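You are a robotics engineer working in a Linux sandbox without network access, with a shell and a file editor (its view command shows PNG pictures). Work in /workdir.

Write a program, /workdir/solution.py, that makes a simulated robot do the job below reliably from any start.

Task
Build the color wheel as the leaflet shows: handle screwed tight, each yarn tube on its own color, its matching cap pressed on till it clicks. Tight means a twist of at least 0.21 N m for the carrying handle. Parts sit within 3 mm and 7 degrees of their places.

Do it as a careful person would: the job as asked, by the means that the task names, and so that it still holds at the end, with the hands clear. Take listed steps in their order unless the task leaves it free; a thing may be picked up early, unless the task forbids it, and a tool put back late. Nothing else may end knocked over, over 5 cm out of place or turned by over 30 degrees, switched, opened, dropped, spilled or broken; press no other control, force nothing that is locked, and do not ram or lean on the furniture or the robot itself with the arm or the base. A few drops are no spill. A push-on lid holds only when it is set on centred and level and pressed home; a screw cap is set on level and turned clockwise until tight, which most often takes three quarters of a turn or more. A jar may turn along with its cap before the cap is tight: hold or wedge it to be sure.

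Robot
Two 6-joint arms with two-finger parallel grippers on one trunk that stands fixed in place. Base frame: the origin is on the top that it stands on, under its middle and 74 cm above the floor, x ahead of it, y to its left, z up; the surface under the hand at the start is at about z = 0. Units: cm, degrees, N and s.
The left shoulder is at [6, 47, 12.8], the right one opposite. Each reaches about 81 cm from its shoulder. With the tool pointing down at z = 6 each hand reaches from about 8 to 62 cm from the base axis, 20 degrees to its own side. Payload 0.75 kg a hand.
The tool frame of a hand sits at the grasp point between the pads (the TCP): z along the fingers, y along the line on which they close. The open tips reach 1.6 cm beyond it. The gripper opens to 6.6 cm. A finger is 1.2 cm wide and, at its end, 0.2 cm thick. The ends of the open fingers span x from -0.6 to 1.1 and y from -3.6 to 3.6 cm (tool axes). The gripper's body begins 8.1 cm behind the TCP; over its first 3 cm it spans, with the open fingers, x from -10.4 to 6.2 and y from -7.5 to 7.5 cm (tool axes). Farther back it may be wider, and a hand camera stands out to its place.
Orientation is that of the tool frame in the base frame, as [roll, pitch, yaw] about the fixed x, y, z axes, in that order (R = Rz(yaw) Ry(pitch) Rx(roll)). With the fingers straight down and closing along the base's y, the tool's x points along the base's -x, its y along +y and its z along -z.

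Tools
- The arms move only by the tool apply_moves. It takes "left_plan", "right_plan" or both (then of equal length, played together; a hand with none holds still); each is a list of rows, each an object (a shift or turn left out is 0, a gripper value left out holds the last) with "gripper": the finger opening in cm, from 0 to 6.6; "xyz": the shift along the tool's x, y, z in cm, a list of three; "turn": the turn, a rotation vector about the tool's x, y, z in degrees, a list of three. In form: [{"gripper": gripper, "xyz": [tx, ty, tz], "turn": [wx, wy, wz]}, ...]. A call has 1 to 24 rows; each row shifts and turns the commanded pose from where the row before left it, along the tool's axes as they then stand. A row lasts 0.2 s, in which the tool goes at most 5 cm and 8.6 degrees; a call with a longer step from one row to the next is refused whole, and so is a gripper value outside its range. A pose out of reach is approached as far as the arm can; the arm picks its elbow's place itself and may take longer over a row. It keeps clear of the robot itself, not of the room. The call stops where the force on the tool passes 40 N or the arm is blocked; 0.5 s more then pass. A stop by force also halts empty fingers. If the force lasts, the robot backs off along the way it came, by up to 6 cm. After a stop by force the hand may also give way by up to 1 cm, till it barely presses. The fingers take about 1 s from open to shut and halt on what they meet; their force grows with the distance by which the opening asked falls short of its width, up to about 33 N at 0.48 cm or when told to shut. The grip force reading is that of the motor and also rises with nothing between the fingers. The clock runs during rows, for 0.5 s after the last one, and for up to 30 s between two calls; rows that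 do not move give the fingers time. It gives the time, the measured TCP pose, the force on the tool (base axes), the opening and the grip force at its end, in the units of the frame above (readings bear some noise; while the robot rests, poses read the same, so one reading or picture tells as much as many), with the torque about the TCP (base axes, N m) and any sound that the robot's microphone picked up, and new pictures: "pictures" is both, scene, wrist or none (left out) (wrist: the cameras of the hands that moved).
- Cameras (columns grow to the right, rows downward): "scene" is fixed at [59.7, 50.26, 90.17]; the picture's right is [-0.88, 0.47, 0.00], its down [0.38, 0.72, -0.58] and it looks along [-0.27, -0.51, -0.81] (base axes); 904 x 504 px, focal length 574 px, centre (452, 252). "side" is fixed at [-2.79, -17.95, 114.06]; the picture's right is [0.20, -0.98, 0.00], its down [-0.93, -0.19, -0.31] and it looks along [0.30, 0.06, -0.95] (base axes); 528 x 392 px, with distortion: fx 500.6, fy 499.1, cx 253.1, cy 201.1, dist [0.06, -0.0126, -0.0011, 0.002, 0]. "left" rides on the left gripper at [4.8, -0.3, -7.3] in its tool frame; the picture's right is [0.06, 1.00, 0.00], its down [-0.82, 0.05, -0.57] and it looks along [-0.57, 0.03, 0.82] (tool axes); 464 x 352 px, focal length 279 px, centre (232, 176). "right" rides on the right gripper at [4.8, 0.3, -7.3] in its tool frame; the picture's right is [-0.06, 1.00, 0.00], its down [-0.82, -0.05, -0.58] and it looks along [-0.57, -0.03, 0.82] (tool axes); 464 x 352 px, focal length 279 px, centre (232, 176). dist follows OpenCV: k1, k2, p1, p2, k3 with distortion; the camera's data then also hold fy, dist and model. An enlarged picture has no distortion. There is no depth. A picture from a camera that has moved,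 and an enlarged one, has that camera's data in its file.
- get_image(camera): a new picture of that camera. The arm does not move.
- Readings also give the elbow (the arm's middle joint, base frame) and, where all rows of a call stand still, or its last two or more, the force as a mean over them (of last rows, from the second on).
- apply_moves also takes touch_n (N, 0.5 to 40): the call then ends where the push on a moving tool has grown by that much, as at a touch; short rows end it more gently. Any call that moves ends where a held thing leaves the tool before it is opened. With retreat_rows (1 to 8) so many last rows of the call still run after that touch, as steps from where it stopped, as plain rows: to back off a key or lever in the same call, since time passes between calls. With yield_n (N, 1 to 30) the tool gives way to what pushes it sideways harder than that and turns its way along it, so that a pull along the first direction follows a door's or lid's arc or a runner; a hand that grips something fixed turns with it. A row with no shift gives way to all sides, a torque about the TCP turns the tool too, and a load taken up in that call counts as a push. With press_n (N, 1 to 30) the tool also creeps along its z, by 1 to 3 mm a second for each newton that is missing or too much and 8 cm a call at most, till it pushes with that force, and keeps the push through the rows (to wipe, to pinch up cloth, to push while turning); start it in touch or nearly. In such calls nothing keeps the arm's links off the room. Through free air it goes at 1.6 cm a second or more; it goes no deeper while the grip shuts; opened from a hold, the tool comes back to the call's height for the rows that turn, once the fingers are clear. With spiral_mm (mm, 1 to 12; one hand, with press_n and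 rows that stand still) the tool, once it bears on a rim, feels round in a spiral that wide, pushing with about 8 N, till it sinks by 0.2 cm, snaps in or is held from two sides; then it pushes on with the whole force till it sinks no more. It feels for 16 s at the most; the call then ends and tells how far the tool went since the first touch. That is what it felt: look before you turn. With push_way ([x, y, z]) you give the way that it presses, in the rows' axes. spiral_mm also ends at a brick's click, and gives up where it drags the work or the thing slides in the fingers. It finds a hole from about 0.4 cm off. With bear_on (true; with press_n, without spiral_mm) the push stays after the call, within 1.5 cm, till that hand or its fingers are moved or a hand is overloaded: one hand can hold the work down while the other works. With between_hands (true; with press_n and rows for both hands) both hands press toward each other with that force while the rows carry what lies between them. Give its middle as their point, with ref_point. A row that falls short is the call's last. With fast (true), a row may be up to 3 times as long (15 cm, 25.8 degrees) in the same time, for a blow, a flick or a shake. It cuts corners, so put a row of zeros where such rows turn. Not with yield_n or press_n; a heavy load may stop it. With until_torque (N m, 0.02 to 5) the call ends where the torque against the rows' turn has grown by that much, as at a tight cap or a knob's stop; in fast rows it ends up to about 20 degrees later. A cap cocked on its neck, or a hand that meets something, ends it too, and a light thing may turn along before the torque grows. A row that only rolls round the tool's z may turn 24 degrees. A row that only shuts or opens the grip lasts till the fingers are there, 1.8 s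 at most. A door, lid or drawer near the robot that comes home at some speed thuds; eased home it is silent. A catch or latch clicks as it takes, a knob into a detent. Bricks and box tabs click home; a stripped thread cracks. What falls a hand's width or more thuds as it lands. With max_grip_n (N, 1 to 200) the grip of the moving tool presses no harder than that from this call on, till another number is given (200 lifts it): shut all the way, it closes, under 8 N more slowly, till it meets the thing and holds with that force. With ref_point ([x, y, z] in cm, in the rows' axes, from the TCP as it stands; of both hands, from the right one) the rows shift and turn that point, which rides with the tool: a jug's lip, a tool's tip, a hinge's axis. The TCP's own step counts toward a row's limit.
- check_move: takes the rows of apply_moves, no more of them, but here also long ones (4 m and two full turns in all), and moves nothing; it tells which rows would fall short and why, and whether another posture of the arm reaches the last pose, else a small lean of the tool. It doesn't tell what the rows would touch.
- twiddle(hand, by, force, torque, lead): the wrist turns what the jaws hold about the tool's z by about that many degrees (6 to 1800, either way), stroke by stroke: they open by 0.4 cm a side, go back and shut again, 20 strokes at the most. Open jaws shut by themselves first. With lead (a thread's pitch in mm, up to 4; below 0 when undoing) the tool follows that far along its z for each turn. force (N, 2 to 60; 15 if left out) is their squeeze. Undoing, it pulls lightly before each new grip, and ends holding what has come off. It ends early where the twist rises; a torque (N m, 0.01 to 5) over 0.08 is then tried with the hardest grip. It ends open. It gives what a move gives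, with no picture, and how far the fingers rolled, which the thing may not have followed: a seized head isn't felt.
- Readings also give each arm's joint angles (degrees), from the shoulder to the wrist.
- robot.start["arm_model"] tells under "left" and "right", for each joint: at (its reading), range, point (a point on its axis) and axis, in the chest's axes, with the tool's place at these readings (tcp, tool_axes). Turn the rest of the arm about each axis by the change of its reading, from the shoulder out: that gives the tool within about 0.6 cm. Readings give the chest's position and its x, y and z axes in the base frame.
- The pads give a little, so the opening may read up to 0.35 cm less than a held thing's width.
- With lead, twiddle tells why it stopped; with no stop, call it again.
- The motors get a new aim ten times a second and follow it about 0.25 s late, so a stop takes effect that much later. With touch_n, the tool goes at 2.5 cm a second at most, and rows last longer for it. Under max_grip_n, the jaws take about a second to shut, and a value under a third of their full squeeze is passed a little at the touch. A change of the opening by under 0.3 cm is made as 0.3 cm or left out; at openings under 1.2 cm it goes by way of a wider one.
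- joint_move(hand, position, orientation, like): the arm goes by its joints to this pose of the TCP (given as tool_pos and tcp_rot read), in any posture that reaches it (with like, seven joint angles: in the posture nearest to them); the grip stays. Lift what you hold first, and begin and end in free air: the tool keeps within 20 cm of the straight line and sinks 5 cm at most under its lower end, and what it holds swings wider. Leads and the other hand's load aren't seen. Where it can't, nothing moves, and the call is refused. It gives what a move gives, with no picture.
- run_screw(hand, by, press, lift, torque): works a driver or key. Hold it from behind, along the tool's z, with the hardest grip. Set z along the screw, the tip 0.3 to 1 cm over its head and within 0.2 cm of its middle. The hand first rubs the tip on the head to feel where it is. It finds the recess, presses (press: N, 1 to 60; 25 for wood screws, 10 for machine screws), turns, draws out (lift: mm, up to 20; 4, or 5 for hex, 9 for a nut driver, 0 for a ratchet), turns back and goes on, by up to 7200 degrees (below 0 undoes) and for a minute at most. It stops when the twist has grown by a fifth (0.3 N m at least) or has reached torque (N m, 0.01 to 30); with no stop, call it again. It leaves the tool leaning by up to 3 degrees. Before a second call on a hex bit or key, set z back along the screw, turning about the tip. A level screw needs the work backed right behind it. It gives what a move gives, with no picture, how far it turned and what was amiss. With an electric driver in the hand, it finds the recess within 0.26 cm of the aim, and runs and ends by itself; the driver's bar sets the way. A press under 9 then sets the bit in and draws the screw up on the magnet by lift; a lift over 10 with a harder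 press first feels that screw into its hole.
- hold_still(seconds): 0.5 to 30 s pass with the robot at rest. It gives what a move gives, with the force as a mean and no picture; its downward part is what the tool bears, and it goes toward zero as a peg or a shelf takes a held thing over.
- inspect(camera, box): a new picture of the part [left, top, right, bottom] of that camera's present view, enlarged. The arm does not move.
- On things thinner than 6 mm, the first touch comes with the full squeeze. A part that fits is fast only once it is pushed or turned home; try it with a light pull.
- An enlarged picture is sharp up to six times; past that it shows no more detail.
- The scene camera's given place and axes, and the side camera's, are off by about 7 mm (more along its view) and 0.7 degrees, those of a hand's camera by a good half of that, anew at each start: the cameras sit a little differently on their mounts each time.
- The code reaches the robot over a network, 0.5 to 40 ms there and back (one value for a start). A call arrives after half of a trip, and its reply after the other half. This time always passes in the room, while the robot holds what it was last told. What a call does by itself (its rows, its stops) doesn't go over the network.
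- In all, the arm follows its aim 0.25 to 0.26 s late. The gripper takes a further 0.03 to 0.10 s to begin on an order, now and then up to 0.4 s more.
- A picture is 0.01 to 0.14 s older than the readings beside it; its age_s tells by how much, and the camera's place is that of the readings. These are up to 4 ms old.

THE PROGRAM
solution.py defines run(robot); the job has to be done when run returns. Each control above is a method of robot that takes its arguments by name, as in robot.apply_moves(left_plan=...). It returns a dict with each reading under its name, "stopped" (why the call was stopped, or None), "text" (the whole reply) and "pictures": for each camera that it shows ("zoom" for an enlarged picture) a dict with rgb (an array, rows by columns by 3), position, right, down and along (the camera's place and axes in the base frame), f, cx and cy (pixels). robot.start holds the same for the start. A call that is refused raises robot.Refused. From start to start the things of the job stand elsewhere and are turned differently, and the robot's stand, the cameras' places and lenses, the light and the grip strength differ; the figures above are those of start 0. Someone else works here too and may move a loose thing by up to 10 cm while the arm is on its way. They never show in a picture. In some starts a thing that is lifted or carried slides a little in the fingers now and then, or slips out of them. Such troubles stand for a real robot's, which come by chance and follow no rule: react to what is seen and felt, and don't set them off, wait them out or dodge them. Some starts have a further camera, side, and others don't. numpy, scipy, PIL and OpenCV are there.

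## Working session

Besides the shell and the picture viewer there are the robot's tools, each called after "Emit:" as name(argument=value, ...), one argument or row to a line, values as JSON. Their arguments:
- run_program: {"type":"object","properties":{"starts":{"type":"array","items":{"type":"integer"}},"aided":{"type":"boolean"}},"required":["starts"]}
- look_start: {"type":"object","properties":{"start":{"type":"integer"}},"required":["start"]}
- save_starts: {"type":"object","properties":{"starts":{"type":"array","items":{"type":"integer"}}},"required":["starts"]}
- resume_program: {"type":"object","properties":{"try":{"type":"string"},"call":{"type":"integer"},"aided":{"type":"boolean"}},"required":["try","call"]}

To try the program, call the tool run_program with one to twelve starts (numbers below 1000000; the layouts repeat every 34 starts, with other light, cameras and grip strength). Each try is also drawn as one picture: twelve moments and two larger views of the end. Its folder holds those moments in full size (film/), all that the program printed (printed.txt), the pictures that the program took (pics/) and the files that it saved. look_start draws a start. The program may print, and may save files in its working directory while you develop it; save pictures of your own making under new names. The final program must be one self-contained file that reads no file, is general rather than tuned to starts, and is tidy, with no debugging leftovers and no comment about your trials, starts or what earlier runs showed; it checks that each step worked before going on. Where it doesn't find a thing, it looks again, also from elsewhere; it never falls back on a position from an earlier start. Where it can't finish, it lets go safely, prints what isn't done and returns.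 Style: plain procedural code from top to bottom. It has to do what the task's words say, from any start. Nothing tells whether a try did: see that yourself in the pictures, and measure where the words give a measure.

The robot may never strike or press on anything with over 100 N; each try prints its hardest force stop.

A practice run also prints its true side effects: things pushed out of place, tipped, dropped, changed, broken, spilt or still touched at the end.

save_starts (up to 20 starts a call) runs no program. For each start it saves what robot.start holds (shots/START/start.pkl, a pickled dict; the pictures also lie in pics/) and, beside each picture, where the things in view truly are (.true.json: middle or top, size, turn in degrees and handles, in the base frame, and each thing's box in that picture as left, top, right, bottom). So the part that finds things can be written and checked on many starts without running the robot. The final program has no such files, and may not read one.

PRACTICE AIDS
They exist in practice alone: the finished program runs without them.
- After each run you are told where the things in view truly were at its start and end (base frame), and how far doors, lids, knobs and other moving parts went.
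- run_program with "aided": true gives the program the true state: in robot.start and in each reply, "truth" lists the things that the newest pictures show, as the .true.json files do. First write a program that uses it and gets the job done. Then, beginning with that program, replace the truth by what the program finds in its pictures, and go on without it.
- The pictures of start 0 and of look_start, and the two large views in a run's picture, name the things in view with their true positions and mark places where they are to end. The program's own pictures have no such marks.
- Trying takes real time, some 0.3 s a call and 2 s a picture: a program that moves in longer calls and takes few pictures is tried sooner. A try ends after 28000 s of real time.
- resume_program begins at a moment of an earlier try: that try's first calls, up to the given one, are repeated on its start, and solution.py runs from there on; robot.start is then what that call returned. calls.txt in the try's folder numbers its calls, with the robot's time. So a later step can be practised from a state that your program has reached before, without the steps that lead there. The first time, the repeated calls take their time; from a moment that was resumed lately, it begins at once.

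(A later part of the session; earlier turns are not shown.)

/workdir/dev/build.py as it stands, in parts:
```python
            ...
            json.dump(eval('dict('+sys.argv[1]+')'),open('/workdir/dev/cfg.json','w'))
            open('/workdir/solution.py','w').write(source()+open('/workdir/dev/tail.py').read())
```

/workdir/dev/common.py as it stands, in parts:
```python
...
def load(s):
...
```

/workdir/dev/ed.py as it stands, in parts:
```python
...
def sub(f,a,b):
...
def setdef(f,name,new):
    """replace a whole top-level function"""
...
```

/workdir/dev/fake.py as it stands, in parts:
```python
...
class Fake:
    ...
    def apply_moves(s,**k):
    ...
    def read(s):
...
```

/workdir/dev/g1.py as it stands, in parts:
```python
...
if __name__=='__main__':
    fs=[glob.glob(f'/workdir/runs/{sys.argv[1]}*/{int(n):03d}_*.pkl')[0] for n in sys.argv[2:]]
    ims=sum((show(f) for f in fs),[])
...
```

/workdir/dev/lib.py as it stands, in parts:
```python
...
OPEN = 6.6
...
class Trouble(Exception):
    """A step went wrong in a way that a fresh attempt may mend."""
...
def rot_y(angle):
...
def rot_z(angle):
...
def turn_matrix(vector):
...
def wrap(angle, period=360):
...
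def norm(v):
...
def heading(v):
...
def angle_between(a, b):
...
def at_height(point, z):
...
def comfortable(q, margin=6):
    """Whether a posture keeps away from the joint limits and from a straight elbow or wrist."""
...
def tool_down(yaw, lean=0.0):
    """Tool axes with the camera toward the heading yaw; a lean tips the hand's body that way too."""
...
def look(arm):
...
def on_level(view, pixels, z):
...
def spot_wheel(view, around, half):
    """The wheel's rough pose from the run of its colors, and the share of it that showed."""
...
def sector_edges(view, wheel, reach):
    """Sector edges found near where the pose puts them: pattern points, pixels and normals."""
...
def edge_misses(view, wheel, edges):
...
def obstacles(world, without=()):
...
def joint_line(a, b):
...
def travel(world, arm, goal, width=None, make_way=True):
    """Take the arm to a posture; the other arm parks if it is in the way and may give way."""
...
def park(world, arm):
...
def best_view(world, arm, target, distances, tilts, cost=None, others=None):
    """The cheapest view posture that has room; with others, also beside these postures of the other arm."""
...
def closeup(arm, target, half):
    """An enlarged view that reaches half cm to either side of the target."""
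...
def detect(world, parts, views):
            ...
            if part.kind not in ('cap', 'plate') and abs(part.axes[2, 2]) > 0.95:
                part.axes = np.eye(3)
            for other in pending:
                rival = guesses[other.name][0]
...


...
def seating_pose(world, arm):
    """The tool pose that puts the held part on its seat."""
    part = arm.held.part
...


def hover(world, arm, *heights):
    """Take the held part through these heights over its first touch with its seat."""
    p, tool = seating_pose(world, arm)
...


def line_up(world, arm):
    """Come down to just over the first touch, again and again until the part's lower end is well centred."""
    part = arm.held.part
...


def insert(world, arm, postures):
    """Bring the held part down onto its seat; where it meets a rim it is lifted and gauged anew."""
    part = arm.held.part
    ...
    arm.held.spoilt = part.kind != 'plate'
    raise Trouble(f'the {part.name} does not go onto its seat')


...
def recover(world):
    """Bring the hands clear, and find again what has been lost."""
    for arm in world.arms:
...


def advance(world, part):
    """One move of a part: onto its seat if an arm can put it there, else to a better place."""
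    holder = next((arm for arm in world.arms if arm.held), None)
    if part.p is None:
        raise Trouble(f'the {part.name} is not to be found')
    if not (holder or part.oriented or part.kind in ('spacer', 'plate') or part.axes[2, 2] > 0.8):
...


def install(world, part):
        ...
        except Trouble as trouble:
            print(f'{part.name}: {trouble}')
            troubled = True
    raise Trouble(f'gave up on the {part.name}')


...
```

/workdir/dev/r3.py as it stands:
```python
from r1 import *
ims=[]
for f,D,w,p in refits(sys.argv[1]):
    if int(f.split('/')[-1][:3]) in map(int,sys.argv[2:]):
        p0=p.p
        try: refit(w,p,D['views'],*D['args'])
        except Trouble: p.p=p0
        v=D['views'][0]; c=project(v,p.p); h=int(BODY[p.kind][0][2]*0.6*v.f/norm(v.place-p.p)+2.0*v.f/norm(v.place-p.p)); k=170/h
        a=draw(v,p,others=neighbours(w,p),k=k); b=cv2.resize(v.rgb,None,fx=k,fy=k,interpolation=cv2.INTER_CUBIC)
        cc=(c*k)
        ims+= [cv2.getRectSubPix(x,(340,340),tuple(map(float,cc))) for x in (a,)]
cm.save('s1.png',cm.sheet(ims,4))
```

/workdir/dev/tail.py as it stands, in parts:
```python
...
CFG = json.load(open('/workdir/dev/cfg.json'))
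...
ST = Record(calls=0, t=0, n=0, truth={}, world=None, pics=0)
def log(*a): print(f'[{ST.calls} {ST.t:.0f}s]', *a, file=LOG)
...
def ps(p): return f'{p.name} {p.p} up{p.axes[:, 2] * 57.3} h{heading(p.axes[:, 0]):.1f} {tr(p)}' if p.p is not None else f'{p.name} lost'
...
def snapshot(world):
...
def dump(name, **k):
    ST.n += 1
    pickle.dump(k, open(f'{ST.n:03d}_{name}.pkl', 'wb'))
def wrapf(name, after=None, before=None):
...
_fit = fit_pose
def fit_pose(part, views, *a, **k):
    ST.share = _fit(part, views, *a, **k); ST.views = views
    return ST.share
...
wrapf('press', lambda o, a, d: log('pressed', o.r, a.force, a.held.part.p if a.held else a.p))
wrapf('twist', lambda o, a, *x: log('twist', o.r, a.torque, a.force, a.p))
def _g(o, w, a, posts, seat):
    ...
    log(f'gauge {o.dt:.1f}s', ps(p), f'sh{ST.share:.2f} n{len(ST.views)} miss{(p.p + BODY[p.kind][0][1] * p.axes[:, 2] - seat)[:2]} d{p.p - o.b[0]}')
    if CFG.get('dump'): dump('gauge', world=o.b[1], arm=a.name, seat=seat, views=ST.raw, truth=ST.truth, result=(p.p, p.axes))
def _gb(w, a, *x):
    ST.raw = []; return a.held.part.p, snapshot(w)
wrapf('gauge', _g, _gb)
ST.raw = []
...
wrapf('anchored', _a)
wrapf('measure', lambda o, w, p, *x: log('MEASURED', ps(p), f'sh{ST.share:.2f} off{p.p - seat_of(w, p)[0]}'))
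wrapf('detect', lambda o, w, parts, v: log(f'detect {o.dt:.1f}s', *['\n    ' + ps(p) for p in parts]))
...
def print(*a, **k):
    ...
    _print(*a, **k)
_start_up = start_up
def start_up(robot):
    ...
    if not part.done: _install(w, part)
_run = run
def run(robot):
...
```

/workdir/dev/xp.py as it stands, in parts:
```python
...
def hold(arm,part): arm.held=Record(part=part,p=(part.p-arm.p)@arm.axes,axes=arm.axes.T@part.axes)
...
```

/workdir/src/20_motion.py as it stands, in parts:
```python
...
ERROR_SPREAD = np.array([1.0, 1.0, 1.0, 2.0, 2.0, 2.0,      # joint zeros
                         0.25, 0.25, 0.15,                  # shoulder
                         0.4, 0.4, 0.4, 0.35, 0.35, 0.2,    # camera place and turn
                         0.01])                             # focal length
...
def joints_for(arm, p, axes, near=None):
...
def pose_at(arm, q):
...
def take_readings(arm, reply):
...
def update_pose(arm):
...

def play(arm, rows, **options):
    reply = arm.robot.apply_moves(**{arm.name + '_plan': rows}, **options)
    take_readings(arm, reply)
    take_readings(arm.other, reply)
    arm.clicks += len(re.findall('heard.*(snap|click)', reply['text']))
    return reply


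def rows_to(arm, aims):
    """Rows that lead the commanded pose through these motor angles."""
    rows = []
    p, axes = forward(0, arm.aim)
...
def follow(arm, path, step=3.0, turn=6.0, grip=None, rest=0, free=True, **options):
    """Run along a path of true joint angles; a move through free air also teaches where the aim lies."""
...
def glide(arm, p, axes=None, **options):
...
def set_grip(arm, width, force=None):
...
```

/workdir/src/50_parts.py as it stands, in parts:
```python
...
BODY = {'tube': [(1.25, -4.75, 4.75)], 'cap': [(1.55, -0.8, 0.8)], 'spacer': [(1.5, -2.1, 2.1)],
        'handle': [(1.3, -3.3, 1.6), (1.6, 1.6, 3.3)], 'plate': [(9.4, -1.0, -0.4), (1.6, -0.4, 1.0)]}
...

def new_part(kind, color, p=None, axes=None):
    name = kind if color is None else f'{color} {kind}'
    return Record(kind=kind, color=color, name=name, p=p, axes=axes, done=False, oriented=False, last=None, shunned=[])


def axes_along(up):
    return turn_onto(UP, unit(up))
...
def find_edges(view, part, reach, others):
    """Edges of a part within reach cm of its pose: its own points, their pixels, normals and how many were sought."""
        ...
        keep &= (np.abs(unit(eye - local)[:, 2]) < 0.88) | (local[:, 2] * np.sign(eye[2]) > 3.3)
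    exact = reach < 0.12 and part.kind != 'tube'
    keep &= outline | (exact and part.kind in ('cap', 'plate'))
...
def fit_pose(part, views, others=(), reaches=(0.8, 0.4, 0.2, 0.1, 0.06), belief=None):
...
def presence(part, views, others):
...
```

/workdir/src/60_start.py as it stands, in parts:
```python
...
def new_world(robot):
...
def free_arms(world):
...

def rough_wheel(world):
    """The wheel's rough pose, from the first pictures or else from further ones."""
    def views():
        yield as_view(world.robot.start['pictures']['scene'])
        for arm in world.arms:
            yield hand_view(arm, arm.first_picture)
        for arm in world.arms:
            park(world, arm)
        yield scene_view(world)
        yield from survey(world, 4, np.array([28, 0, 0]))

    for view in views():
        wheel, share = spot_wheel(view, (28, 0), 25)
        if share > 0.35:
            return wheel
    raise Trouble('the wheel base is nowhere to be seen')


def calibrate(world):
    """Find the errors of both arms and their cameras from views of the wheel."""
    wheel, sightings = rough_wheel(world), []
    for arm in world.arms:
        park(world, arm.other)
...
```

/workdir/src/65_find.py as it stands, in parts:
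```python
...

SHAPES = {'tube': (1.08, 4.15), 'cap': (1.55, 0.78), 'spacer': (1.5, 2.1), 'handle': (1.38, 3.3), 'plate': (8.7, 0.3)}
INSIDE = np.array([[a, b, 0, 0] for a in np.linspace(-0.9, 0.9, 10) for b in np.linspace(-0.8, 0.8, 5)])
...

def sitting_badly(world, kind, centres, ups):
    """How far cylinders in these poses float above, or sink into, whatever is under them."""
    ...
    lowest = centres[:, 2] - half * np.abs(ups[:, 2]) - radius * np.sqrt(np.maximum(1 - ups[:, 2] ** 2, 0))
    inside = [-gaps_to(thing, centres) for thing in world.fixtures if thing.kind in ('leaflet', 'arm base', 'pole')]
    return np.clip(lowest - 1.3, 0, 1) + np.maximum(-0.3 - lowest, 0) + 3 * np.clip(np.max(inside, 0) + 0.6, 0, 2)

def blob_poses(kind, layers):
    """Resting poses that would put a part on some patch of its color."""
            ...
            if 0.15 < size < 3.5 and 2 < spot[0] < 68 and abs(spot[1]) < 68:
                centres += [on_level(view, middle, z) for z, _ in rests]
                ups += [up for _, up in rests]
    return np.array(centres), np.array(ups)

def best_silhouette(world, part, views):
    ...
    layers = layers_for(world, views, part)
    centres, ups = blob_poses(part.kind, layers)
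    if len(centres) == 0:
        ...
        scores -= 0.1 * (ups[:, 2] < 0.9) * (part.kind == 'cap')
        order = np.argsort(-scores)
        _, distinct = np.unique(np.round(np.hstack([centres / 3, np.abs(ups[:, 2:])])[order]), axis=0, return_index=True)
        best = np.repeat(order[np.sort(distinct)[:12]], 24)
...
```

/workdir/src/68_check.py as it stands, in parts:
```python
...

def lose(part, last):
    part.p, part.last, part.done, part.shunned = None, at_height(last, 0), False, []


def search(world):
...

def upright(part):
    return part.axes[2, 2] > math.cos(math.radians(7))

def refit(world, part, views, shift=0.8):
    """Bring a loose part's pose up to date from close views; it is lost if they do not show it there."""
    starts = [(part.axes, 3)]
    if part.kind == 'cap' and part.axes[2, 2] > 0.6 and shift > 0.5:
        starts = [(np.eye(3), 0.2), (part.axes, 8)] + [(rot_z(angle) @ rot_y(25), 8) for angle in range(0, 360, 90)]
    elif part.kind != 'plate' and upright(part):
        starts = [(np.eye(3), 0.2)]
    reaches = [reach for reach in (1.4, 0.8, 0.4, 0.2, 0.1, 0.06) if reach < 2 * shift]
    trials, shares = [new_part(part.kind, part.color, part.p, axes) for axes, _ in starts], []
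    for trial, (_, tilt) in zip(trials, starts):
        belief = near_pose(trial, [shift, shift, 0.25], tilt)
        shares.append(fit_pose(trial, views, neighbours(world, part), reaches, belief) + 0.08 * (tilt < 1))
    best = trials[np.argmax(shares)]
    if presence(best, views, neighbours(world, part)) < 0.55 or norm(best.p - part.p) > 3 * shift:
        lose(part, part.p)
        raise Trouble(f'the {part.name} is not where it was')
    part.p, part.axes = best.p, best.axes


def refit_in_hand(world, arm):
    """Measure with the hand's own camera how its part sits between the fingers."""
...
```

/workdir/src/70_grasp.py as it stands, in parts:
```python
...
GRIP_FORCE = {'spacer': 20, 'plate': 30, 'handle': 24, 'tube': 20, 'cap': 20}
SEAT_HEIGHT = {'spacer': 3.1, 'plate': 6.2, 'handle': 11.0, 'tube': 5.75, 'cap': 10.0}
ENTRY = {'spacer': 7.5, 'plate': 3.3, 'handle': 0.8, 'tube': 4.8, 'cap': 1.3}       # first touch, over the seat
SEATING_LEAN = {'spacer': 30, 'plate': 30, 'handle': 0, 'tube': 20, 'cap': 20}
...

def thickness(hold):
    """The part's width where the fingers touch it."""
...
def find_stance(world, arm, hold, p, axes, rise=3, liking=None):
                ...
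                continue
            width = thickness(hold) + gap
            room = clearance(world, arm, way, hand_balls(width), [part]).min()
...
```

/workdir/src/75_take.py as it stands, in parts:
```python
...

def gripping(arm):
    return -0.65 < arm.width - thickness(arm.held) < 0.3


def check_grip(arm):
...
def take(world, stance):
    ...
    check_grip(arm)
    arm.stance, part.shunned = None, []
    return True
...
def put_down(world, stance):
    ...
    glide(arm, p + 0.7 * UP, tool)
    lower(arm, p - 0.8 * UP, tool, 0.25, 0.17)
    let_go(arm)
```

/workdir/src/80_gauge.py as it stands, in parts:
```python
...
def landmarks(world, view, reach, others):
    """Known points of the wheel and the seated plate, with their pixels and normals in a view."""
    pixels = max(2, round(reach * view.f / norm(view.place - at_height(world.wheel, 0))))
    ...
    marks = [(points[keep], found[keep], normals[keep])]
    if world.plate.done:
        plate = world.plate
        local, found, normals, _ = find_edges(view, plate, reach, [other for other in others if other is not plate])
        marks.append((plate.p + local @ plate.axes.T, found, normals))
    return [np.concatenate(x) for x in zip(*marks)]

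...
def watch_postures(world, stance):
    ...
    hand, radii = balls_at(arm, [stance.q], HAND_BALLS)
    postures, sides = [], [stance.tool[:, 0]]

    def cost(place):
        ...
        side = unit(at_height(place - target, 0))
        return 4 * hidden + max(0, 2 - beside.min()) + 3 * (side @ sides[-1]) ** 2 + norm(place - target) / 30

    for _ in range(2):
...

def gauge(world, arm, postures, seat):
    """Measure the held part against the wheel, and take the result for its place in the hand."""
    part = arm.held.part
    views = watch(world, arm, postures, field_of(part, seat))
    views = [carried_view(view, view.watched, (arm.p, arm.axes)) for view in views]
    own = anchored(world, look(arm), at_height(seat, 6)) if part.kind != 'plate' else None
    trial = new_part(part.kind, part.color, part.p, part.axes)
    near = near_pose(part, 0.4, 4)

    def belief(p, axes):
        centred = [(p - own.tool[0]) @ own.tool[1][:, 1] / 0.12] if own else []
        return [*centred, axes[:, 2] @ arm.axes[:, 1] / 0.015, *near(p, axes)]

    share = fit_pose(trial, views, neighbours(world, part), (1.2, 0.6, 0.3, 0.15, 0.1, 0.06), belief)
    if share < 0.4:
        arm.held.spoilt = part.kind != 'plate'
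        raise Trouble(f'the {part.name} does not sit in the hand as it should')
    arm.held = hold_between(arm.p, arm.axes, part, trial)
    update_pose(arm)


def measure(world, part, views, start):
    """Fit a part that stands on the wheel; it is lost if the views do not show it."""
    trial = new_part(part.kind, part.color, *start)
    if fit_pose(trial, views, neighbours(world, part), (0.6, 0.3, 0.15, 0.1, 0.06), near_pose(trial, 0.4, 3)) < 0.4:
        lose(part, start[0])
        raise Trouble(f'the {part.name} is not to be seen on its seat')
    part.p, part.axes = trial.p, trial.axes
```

View /workdir/view/s1.png

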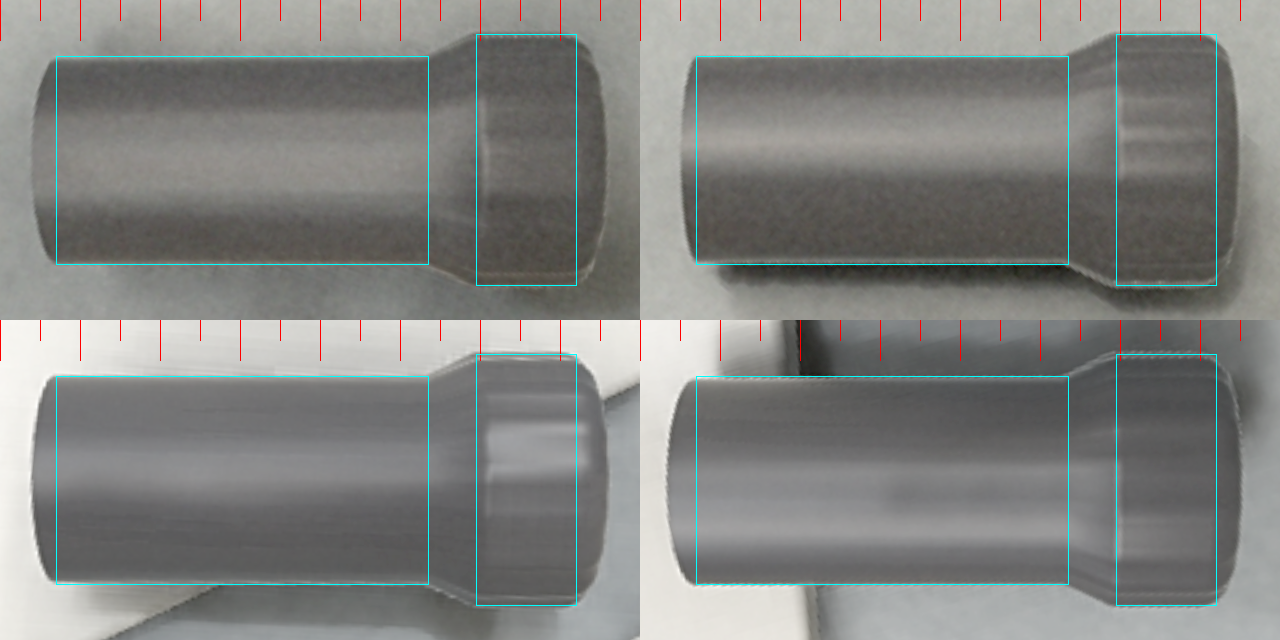

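```bash
cd /workdir/dev; cp -r ../src ../src_bak1; cat > e1.py <<'EOF'
from ed import *
# motion
setdef('20_motion.py','play','''
def play(arm, rows, **options):
    try:
        reply = arm.robot.apply_moves(**{arm.name + '_plan': rows}, **options)
    except arm.robot.Refused as refusal:
        raise Trouble(f'a move of the {arm.name} arm was refused: {refusal}') from None
    take_readings(arm, reply)
    take_readings(arm.other, reply)
    arm.clicks += len(re.findall('heard.*(snap|click)', reply['text']))
    return reply
''')
# parts
sub('50_parts.py',"""    exact = reach < 0.12""","""    if part.kind == 'handle':   # a cone joins its shaft and knob
        keep &= np.abs(local[:, 2] - 1.65) > 0.35
    exact = reach < 0.12""")
setdef('50_parts.py','new_part','''
def new_part(kind, color, p=None, axes=None):
    """A part; while it is lost it has no pose but a last place. Shunned are the grasps that have failed on it."""
    return Record(kind=kind, color=color, name=kind if color is None else f'{color} {kind}', p=p, axes=axes,
                  done=False, fastened=False, oriented=False, last=None, shunned=[], false_leads=[])
''')
# start
setdef('60_start.py','rough_wheel','''
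def rough_wheel(world):
    """The wheel's rough pose, from the first view that shows enough of it."""
    def views():
        yield scene_view(world)
        yield from map(look, world.arms)
        for arm in world.arms:
            park(world, arm)
        yield scene_view(world)
        yield from survey(world, 4, np.array([28, 0, 0]))

    for view in views():
        wheel, share = spot_wheel(view, (28, 0), 25)
        if share > 0.35:
            return wheel
    raise Trouble('the wheel base is nowhere to be seen')
''')
sub('60_start.py',"""    wheel, sightings = rough_wheel(world), []
""","""    for arm in world.arms:
        arm.error = np.zeros(len(ERROR_SPREAD))
        update_pose(arm)
    wheel, sightings = rough_wheel(world), []
""")
# find
sub('65_find.py',"""    inside = [-gaps_to""","""    lowest -= PLATE_LEVEL * over_plate(world, centres)
    inside = [-gaps_to""")
sub('65_find.py',"def sitting_badly(",'''def over_plate(world, points):
    return world.plate.done & (points[..., 2] > PLATE_LEVEL) & (np.hypot(*(points - world.wheel).T[:2]) < 9)


def sitting_badly(''')
sub('65_find.py',"SHAPES = {","PLATE_LEVEL = 5.3\nSHAPES = {")
sub('65_find.py',"def blob_poses(kind, layers):","def blob_poses(world, kind, layers):")
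sub('65_find.py',"""                centres += [on_level(view, middle, z) for z, _ in rests]
                ups += [up for _, up in rests]
""","""                for ground in (0, PLATE_LEVEL)[:1 + over_plate(world, on_level(view, middle, 7))]:
                    centres += [on_level(view, middle, ground + z) for z, _ in rests]
                    ups += [up for _, up in rests]
""")
sub('65_find.py',"blob_poses(part.kind, layers)","blob_poses(world, part.kind, layers)")
sub('65_find.py',"""        order = np.argsort(-scores)
""","""        scores -= sum(0.12 * (cdist(centres, [lead])[:, 0] < 3) for lead in part.false_leads)
        order = np.argsort(-scores)
""")
# check
setdef('68_check.py','lose','''
def lose(part, last):
    part.p, part.last, part.done, part.fastened, part.shunned = None, at_height(last, 0), False, False, []
''')
setdef('68_check.py','refit','''
def refit(world, part, views, shift=0.8):
    """Bring a loose part's pose up to date from close views; it is lost if they do not show it there."""
    starts = [(part.axes, 3)]
    if part.kind == 'cap' and part.axes[2, 2] > 0.6 and shift > 0.5:
        starts = [(np.eye(3), 0.2), (part.axes, 8)] + [(rot_z(angle) @ rot_y(25), 8) for angle in range(0, 360, 90)]
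    elif part.kind != 'plate' and upright(part):
        starts = [(np.eye(3), 0.2)]
    reaches = [reach for reach in (1.4, 0.8, 0.4, 0.2, 0.1, 0.06) if reach < 2 * shift]
    trials, shares = [new_part(part.kind, part.color, part.p, axes) for axes, _ in starts], []
    for trial, (_, tilt) in zip(trials, starts):
        belief = near_pose(trial, [shift, shift, 0.35 if part.kind == 'cap' else 0.25], tilt)
        shares.append(fit_pose(trial, views, neighbours(world, part), reaches, belief) + 0.15 * (tilt < 1))
    best = trials[np.argmax(shares)]
    if presence(best, views, neighbours(world, part)) < 0.55 or norm(best.p - part.p) > 3 * shift:
        part.false_leads.append(part.p)
        lose(part, part.p)
        raise Trouble(f'the {part.name} is not where it was')
    part.p, part.axes = best.p, best.axes
''')
sub('68_check.py',"def upright(part):",'''def refind_wheel(world):
    """Find the wheel base anew, and move along what has been put on it."""
    views = survey(world, 4, at_height(world.wheel, 0))
    wheel, share = max((spot_wheel(view, world.wheel, 12) for view in views), key=lambda found: found[1])
    for reach in (8, 4, 2):
        sightings = [(view, sector_edges(view, wheel, reach)) for view in views]
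        if share < 0.15 or sum(len(edges[0]) for _, edges in sightings) < 60:
            raise Trouble('the wheel base is not to be found')
        wheel = least_squares(lambda x: np.concatenate([edge_misses(view, x, edges) for view, edges in sightings]),
                              wheel, loss='cauchy', f_scale=reach / 4).x
    if norm((wheel - world.wheel)[:2]) > 0.4 or abs(wrap(wheel[2] - world.wheel[2])) > 2:
        turn = rot_z(wheel[2] - world.wheel[2])
        for thing in obstacles(world):
            if thing.done or thing.kind == 'wheel':
                thing.p, thing.axes = at_height(wheel, 0) + turn @ (thing.p - at_height(world.wheel, 0)), turn @ thing.axes
        world.wheel = wheel
    world.wheel_lost = False


def upright(part):''')
# grasp
setdef('70_grasp.py','thickness','''
def thickness(part):
    """The part's width where the fingers take it."""
    return 2 * max(radius for radius, _, _ in BODY[part.kind] if radius < 3)
''')
sub('70_grasp.py',"width = thickness(hold) + gap","width = thickness(part) + gap")
setdef('75_take.py','gripping','''
def gripping(arm):
    return 2.1 < arm.width < thickness(arm.held.part) + 0.3
''')
sub('75_take.py',"arm.stance, part.shunned = None, []","arm.stance, part.shunned, part.false_leads = None, [], []")
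setdef('75_take.py','lower','''
def lower(arm, p, axes, step):
    """Come down to a tool pose by small steps, or until something holds the tool back."""
    top = arm.p[2] - p[2]
    for height in np.linspace(top, 0, max(1, math.ceil(top / step)) + 1)[1:]:
        before = arm.p[2]
        glide(arm, p + height * UP, axes, free=False)
        if arm.p[2] - p[2] - height > 1.3 * step and before - arm.p[2] < 0.45 * step:
            return
''')
sub('75_take.py',"lower(arm, p - 0.8 * UP, tool, 0.25, 0.17)","lower(arm, p - 0.8 * UP, tool, 0.25)")
# gauge
sub('80_gauge.py',"""    if world.plate.done:
        plate = world.plate
        local, found, normals, _ = find_edges(view, plate, reach, [other for other in others if other is not plate])
        marks.append((plate.p + local @ plate.axes.T, found, normals))
""","""    for part in (world.plate, world.handle):
        if part.done:
            local, found, normals, _ = find_edges(view, part, reach, [other for other in others if other is not part])
            marks.append((part.p + local @ part.axes.T, found, normals))
""")
sub('80_gauge.py','"""Known points of the wheel and the seated plate,','"""Known points of the wheel and of the fitted plate and handle,')
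sub('80_gauge.py',"postures, sides = [], [stance.tool[:, 0]]","postures, sides = [], []")
sub('80_gauge.py',"""        return 4 * hidden + max(0, 2 - beside.min()) + 3 * (side @ sides[-1]) ** 2 + norm(place - target) / 30
""","""        along_pads = abs(side @ stance.tool[:, 0])
        if part.kind == 'cap':
            angle = 8 * min(along_pads - 0.6, 0) ** 2 + (3 * (side @ sides[0]) ** 2 if sides else 3 * (along_pads - 0.7) ** 2)
        else:
            angle = 3 * (side @ sides[0] if sides else along_pads) ** 2
        return 4 * hidden + max(0, 2 - beside.min()) + angle + norm(place - target) / 30
""")
setdef('80_gauge.py','gauge','''
def gauge(world, arm, postures, seat):
    """Measure the held part against the wheel, and take the result for its place in the hand."""
    part = arm.held.part
    views = watch(world, arm, postures, field_of(part, seat))
    views = [carried_view(view, view.watched, (arm.p, arm.axes)) for view in views]
    own = anchored(world, look(arm), at_height(seat, 6)) if part.kind != 'plate' else None
    pads, best, most = arm.p + arm.axes[:, 2], None, 0.4
    for swing in (0, -12, 12, -25, 25):
        turn = turn_matrix(swing * arm.axes[:, 1])
        trial = new_part(part.kind, part.color, pads + turn @ (part.p - pads), turn @ part.axes)
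        near = near_pose(trial, 0.4, 4)

        def belief(p, axes):
            centred = [(p - own.tool[0]) @ own.tool[1][:, 1] / 0.12] if own else []
            return [*centred, axes[:, 2] @ arm.axes[:, 1] / 0.015, *near(p, axes)]

        share = fit_pose(trial, views, neighbours(world, part), (1.2, 0.6, 0.3, 0.15, 0.1, 0.06), belief)
        if share > most:
            best, most = trial, share + 0.05
        if share > 0.7:
            break
    if best is None:
        arm.held.spoilt = part.kind != 'plate'
        raise Trouble(f'the {part.name} does not sit in the hand as it should')
    swung = angle_between(best.axes[:, 2], part.axes[:, 2]) > 9
    arm.held = hold_between(arm.p, arm.axes, part, best)
    update_pose(arm)
    if swung:
        raise Trouble(f'the {part.name} has turned in the fingers')
''')
setdef('80_gauge.py','measure','''
def measure(world, part, views):
    """Fit a part that should stand on its seat; whether the views show it there or nearly there."""
    p, axes = seat_of(world, part)
    trial = new_part(part.kind, part.color, p, axes if part.kind != 'plate' else part.axes)
    others = neighbours(world, part)
    share = fit_pose(trial, views, others, (0.6, 0.3, 0.15, 0.1, 0.06), near_pose(trial, 0.4, 3))
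    if share < 0.4 or presence(trial, views, others) < 0.25:
        return False
    part.p, part.axes, part.oriented = trial.p, trial.axes, True
    return True


def views_round_wheel(world, count):
    """Slanting views of the wheel from different sides, tied to the landmarks."""
    middle, places, views = at_height(world.wheel, 7), [], []

    def cost(place):
        return sum(4 * math.exp(-norm(place - earlier) / 14) for earlier in places)

    arms = free_arms(world)
    for arm in (arms[k * len(arms) // count] for k in range(count)):
        q = best_view(world, arm, middle, (26, 32), (40, 52), cost)
        if q is not None:
            travel(world, arm, q, OPEN)
            view = closeup(arm, middle, 12)
            places.append(view.place)
            views.append(anchored(world, view, middle))
    if not any(views):
        world.wheel_lost = True
        raise Trouble('the wheel base is not where it was')
    return list(filter(None, views))
''')
sub('70_grasp.py',"'plate': 6.2, 'handle': 11.0,","'plate': 6.2, 'handle': 10.5,")
sub('70_grasp.py',"'plate': 3.3, 'handle': 0.8,","'plate': 3.3, 'handle': 1.3,")
EOF
python e1.py; cat > ../src/90_steps.py <<'EOF'


# ---------------------------------------------------------------- the steps of the job

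THREAD, PITCH = 0.5, 0.125      # how far the handle sinks as it is screwed on, in all and with each turn
TIGHT = 0.27                    # N m beyond the wrist's own friction
ATTEMPTS = 14


def seating_pose(world, arm):
    """The tool pose that puts the held part on its seat."""
    part = arm.held.part
    p, axes = seat_of(world, part)
    return tool_for(arm.held, p, matching_axes(part.axes, new_part(part.kind, None, p, axes)))


def hover(world, arm, *heights):
    """Take the held part through these heights over its first touch with its seat."""
    p, tool = seating_pose(world, arm)
    for height in heights:
        glide(arm, p + (ENTRY[arm.held.part.kind] + height) * UP, tool, step=1.5, rest=1)


def line_up(world, arm):
    """Come down to just over the first touch, again and again until the part's lower end is well centred."""
    part = arm.held.part
    for tolerance in (0.07, 0.08, 0.1, 0.12, 0.15):
        hover(world, arm, 0.55, 0.25)
        lower_end = part.p + BODY[part.kind][0][1] * part.axes[:, 2]
        if norm((lower_end - seat_of(world, part)[0])[:2]) < tolerance:
            return
        hover(world, arm, 1.4, 0.9)


def insert(world, arm, postures):
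    """Bring the held part down onto its seat; where it meets a rim it is lifted and gauged anew."""
    part = arm.held.part
    seat = seat_of(world, part)[0]
    rest = THREAD * (part.kind == 'handle')
    hover(world, arm, 1.8)
    gauge(world, arm, postures, seat)
    for _ in range(4):
        hover(world, arm, 1.3, 0.9)
        gauge(world, arm, postures, seat)
        line_up(world, arm)
        p, tool = seating_pose(world, arm)
        lower(arm, p + (rest - 0.1) * UP, tool, 0.5)
        check_grip(arm)
        if part.p[2] - seat[2] - rest < (0.7 if part.kind == 'cap' else 0.45):
            return
        hover(world, arm, 1.8)
    arm.held.spoilt = part.kind != 'plate'
    raise Trouble(f'the {part.name} does not go onto its seat')


def press(arm, depth):
    """Push down by small steps until there is a click or the push is a firm one; whether it clicked."""
    p, axes = arm.p, arm.axes
    for deeper in np.arange(0.3, depth + 0.01, 0.3):
        if arm.clicks or arm.force[2] > 28:
            break
        glide(arm, p - deeper * UP, axes, free=False)
    return arm.clicks > 0


def twist(arm):
    """Turn the held handle clockwise as far as the wrist goes; whether the torque ended the stroke."""
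    handle, path, q = arm.held.part, [], arm.q
    for angle in range(8, 330, 8):
        sunk = handle.p - (0.05 + PITCH * angle / 360) * UP
        q = joints_for(arm, *tool_for(arm.held, sunk, rot_z(-angle) @ handle.axes), q)
        if not comfortable(q, 3) or q[5] > 160:
            break
        path.append(q)
    return bool(path and follow(arm, path, turn=8, free=False, until_torque=0.2)['stopped'])


def tighten(arm, friction):
    """Turn on by small steps; whether the torque at rest has been high enough three times."""
    firm = 0
    for _ in range(12):
        if firm == 3 or not comfortable(arm.q, 0):
            break
        aim = arm.aim + [0, 0, 0, 0, 0, 2.5]
        play(arm, rows_to(arm, [aim]))
        arm.aim = aim
        firm += arm.torque[2] > friction + TIGHT
    return firm == 3


def regrip_handle(world, arm, force):
    """Open, turn the wrist back and close on the handle's knob again; gives the wrist's friction."""
    handle = world.handle
    arm.held = None
    set_grip(arm, 4.8)
    handle.p = at_height(world.wheel, np.clip(handle.p[2] - SEAT_HEIGHT['handle'], 0, THREAD) + SEAT_HEIGHT['handle'])
    handle.axes = np.eye(3)
    p = tool_for(new_hold(handle, 0, GRIP_HEIGHTS['handle'][0]), handle.p, handle.axes)[0]
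    q = joints_for(arm, p + UP, tool_down(heading(arm.axes[:, 0])), arm.q)
    if q is None:
        raise Trouble('the handle is out of reach')
    follow(arm, [back for back in joint_line(q, np.array([*q[:5], -160])) if comfortable(back, 3)] or [q], turn=16)
    friction = np.clip(abs(arm.torque[2]), 0.08, 0.2)
    glide(arm, p, tool_down(heading(arm.axes[:, 0])))
    set_grip(arm, 0, force)
    handle.p = at_height(arm.p, handle.p[2])
    arm.held = hold_between(arm.p, arm.axes, handle, handle)
    check_grip(arm)
    return friction


def screw_on(world, arm):
    """Screw the held handle down, stroke by stroke; whether it got tight."""
    force, friction = GRIP_FORCE['handle'], 0.15
    for _ in range(9):
        if twist(arm):
            if tighten(arm, friction):
                return True
            force += 4
        friction = regrip_handle(world, arm, force)
    return False


def offset_from_seat(world, part):
    """How far a part is beside its seat and over it, and how much it leans."""
    offset = part.p - seat_of(world, part)[0]
    return norm(offset[:2]), offset[2], angle_between(part.axes[:, 2], UP)


def on_its_seat(world, part):
    beside, over, lean = offset_from_seat(world, part)
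    return beside < 0.6 and abs(over) < 1.0 and lean < 10


def judge(world, part, views):
    """Note from views of its seat whether a part is done, is lost or needs more work."""
    if not measure(world, part, views):
        lose(part, seat_of(world, part)[0])
        raise Trouble(f'the {part.name} is not to be seen on its seat')
    beside, over, lean = offset_from_seat(world, part)
    if part.kind in ('cap', 'handle'):
        part.done = part.fastened and on_its_seat(world, part) and over < 0.3
    else:
        part.done = beside < 0.35 and over < 0.25 and lean < 6
    if not part.done:
        raise Trouble(f'the {part.name} is not home yet')


def seat(world, stance):
    """Carry the held part to its seat, fasten it there and look at the result."""
    arm, part = stance.arm, stance.hold.part
    postures = watch_postures(world, stance)
    carry(world, stance)
    arm.clicks = 0
    insert(world, arm, postures)
    try:
        part.fastened = screw_on(world, arm) if part.kind == 'handle' else part.kind == 'cap' and press(arm, 1.2)
    finally:
        let_go(arm)
    judge(world, part, watch(world, arm, postures, field_of(part, stance.p)))


def fasten(world, part):
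    """Screw on the handle that already stands on its stud, or press a cap home with the shut fingers."""
    heights = {'handle': GRIP_HEIGHTS['handle'][0], 'cap': BODY['cap'][0][2] + 1.1}
    stances = [find_stance(world, arm, new_hold(part, lean, heights[part.kind]), part.p, np.eye(3))
               for arm in world.arms for lean in ((0,) if part.kind == 'handle' else LEANS[:3])]
    if not any(stances):
        raise Trouble(f'neither arm reaches the {part.name}')
    stance = min(filter(None, stances), key=lambda stance: stance.cost)
    arm = stance.arm
    travel(world, arm, stance.back, stance.width if part.kind == 'handle' else 0)
    arm.stance, arm.clicks = stance, 0
    try:
        p, tool = pose_at(arm, stance.q)
        glide(arm, p + UP, tool, step=2)
        glide(arm, p, tool)
        if part.kind == 'handle':
            regrip_handle(world, arm, GRIP_FORCE['handle'])
            part.fastened = screw_on(world, arm)
        else:
            part.fastened = press(arm, 2.7) or arm.force[2] > 22
    finally:
        let_go(arm)
    judge(world, part, views_round_wheel(world, 2))


def recover(world):
    """Bring the hands clear, and find again what has been lost."""
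    for arm in world.arms:
        if arm.held:
            play(arm, [{}] * 4)
            if not gripping(arm):
                lose(arm.held.part, arm.p)
                arm.held = None
        if arm.stance and arm.held:
            stance, arm.stance = arm.stance, None
            glide(arm, at_height(arm.p, pose_at(arm, stance.above)[0][2]))
        elif arm.stance:
            let_go(arm)
    if world.wheel_lost:
        refind_wheel(world)
    for part in world.parts:
        if part.p is None and part.kind != 'plate' and norm((part.last - seat_of(world, part)[0])[:2]) < 2:
            measure(world, part, views_round_wheel(world, 2))
    search(world)


def advance(world, part):
    """One move of a part: onto its seat if an arm can put it there, else to a better place."""
    holder = next((arm for arm in world.arms if arm.held), None)
    if part.p is None:
        raise Trouble(f'the {part.name} is not to be found')
    if not holder and on_its_seat(world, part):
        if part.kind in ('cap', 'handle') and not part.fastened:
            return fasten(world, part)
        if not part.shunned:
            part.shunned.append(np.eye(3))
            return judge(world, part, views_round_wheel(world, 2))
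    if not (holder or part.oriented or part.kind in ('spacer', 'plate') or part.axes[2, 2] > 0.8):
        examine(world, part)
    takes = [Record(arm=holder, hold=holder.held, cost=0)] if holder else taking_stances(world, part)
    taking, leaving, final = plan_move(world, part, takes)
    if holder or take(world, taking):
        (seat if final else put_down)(world, leaving)


def work_on(world, part, finished):
    """Move a part on until finished() holds, mending what goes wrong on the way."""
    troubled = False
    for _ in range(ATTEMPTS):
        try:
            if troubled:
                recover(world)
            troubled = False
            if not finished():
                advance(world, part)
            if finished():
                return
        except Trouble as trouble:
            print(f'{part.name}: {trouble}')
            troubled = True
    raise Trouble(f'gave up on the {part.name}')


def get_bearings(world):
    """Calibrate the arms and find everything on the table."""
    for attempts_left in (2, 1, 0):
        try:
            views = calibrate(world)
            views += survey(world, 10, earlier=views)
            break
        except Trouble:
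            if not attempts_left:
                raise
    find_fixtures(world, views)
    for part in world.parts:
        part.last = np.array([33, 25 if part.color else -35, 0])
    detect(world, world.parts, views)
    search(world)


def check_all(world):
    """Look once more at the finished wheel; what no longer shows on its seat is lost."""
    views = views_round_wheel(world, 4)
    for part in world.parts[2:]:
        if not (measure(world, part, views) and on_its_seat(world, part)):
            lose(part, seat_of(world, part)[0])


def build(world):
    get_bearings(world)
    handle = world.handle
    work_on(world, handle, lambda: handle.p is not None and upright(handle) and len(free_arms(world)) == 2)
    for _ in range(2):
        for part in world.parts:
            work_on(world, part, lambda: part.done)
        check_all(world)
        if all(part.done for part in world.parts):
            return


def wind_up(world, arm):
    """Put down what the arm still holds, and park it."""
    if arm.held:
        try:
            recover(world)
            arm.held.spoilt = True
            put_down(world, plan_move(world, arm.held.part, [Record(arm=arm, hold=arm.held, cost=0)])[1])
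        except Trouble:
            lower(arm, at_height(arm.p, 1), arm.axes, 0.5)
    if arm.held or arm.stance:
        let_go(arm)
    park(world, arm)


def run(robot):
    world = new_world(robot)
    try:
        build(world)
    except Trouble as trouble:
        print(f'Stopped: {trouble}.')
    for arm in world.arms:
        try:
            wind_up(world, arm)
        except Trouble as trouble:
            print(f'The {arm.name} arm is not parked: {trouble}.')
    undone = [part.name for part in world.parts if not part.done]
    print('Not done: ' + ', '.join(undone) + '.' if undone else 'The color wheel is built.')
EOF
python - <<'EOF'
s=open('/workdir/dev/tail.py').read()
a=s.index('_start_up = start_up'); b=s.index('_run = run')
s=s[:a]+'''_gb2 = get_bearings
def get_bearings(w):
    if CFG.get('state'):
        robot = w.robot
        vars(w).update(vars(pickle.load(open(CFG['state'], 'rb')))); ST.calls = int(CFG['state'][-8:-4])
        for x in (w, *w.arms): x.robot = robot
    else:
        _gb2(w)
    ST.world = w
    log('wheel', w.wheel)
_work_on = work_on
class Enough(BaseException): pass
def work_on(w, part, fin):
    if sum(p.done for p in w.parts) >= CFG.get('count', 99): raise Enough
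    _work_on(w, part, fin)
if CFG.get('hook'): exec(open(CFG['hook']).read())
'''+s[b:]
s=s.replace("wrapf('twist', lambda o, a, *x: log('twist', o.r, a.torque, a.force, a.p))","wrapf('twist', lambda o, a, *x: log('twist', o.r, round(a.q[5] - o.b), a.torque, a.force, a.p), lambda a: a.q[5])\nwrapf('tighten', lambda o, a, f: log('TIGHTEN', o.r, f, round(a.q[5] - o.b), a.torque), lambda a, f: a.q[5])")
s=s.replace("""log('MEASURED', ps(p), f'sh{ST.share:.2f} off{p.p - seat_of(w, p)[0]}'))""","""log('MEASURED', o.r, ps(p), f'sh{ST.fit:.2f}/{ST.share:.2f} n{len(x[0])}', o.r and p.p - seat_of(w, p)[0]))""")
s=s.replace("ST.share = _fit(part, views, *a, **k); ST.views = views","ST.fit = ST.share = _fit(part, views, *a, **k); ST.views = views")
# gauge dump also on failure
s=s.replace("""    if CFG.get('dump'): dump('gauge', world=o.b[1], arm=a.name, seat=seat, views=ST.raw, truth=ST.truth, result=(p.p, p.axes))
""","")
s=s.replace("ST.raw = []\ndef _a","""_gauge = gauge
def gauge(w, a, posts, seat):
    snap = snapshot(w); p = a.held.part
    try: _gauge(w, a, posts, seat)
    finally:
        if CFG.get('dump'): dump('gauge', world=snap, arm=a.name, seat=seat, views=ST.raw, truth=ST.truth, result=(p.p, p.axes))
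ST.raw = []
def _a""")
s=s.replace("ST.raw = []; return a.held.part.p, snapshot(w)","ST.raw = []; return a.held.part.p,")
s=s.replace("pickle.dump(k, open(f'{ST.n:03d}_{name}.pkl', 'wb'))","pickle.dump(k, open(f'{ST.calls:04d}_{name}.pkl', 'wb'))")
open('/workdir/dev/tail.py','w').write(s)
EOF
grep -n "stance.width\|arm.stance" ../src/75_take.py
```

```text
32:    travel(world, arm, stance.back, stance.width)
41:            or clearance(world, arm, way, hand_balls(stance.width), [part]).min() < 0):
43:    arm.stance = stance
60:    arm.stance, part.shunned, part.false_leads = None, [], []
67:    stance.arm.stance = stance
83:    set_grip(arm, arm.stance.width)
84:    arm.stance = None
```

```bash
cd /workdir/dev; cat > e1.py <<'EOF'
from ed import *
sub('75_take.py',"set_grip(arm, arm.stance.width)","set_grip(arm, arm.stance.width if arm.stance else OPEN)")
sub('75_take.py',"arm.stance, part.shunned, part.false_leads = None, [], []","arm.stance, part.shunned, part.false_leads, part.rechecked = None, [], [], False")
sub('50_parts.py',"oriented=False, last","oriented=False, rechecked=False, last")
sub('90_steps.py',"""        if not part.shunned:
            part.shunned.append(np.eye(3))
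""","""        if not part.rechecked:
            part.rechecked = True
""")
sub('80_gauge.py',"""    p, axes = seat_of(world, part)
    trial = new_part(part.kind, part.color, p, axes if part.kind != 'plate' else part.axes)
""","""    trial = new_part(part.kind, part.color, *seat_of(world, part))
""")
sub('90_steps.py',"if part.p is None and part.kind != 'plate' and norm((part.last - seat_of(world, part)[0])[:2]) < 2:",
 "if part.p is None and (world.plate.done or not part.color) and norm((part.last - seat_of(world, part)[0])[:2]) < 2:")
sub('90_steps.py',"""    travel(world, arm, stance.back, stance.width if part.kind == 'handle' else 0)
""","""    stance.width *= part.kind == 'handle'
    travel(world, arm, stance.back, stance.width)
""")
sub('90_steps.py',"press(arm, 2.7)","press(arm, 3.3)")
setdef('90_steps.py','wind_up','''
def wind_up(world, arm):
    """Put down what the arm still holds, and park it."""
    if arm.held and gripping(arm):
        try:
            arm.held.spoilt = True
            put_down(world, plan_move(world, arm.held.part, [Record(arm=arm, hold=arm.held, cost=0)])[1])
        except Trouble:
            lower(arm, at_height(arm.p, 1), arm.axes, 0.5)
    if arm.held or arm.stance:
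        let_go(arm)
    park(world, arm)
''')
sub('65_find.py',"                part.axes = np.eye(3)\n","                part.axes = np.diag([1, *np.sign(part.axes[[2, 2], 2])])\n")
EOF
python e1.py; sed -i 's/int(f.split(.\/.)\[-1\]\[:3\])/int(f.split("\/")[-1].split("_")[0])/' r1.py r3.py; sed -i 's/{int(n):03d}_\*.pkl/{int(n):04d}_gauge.pkl/' g1.py;  python build.py "dump=1"; python -m pyflakes lib.py 2>&1 | head
```

```text
python3.13: No module named pyflakes
```

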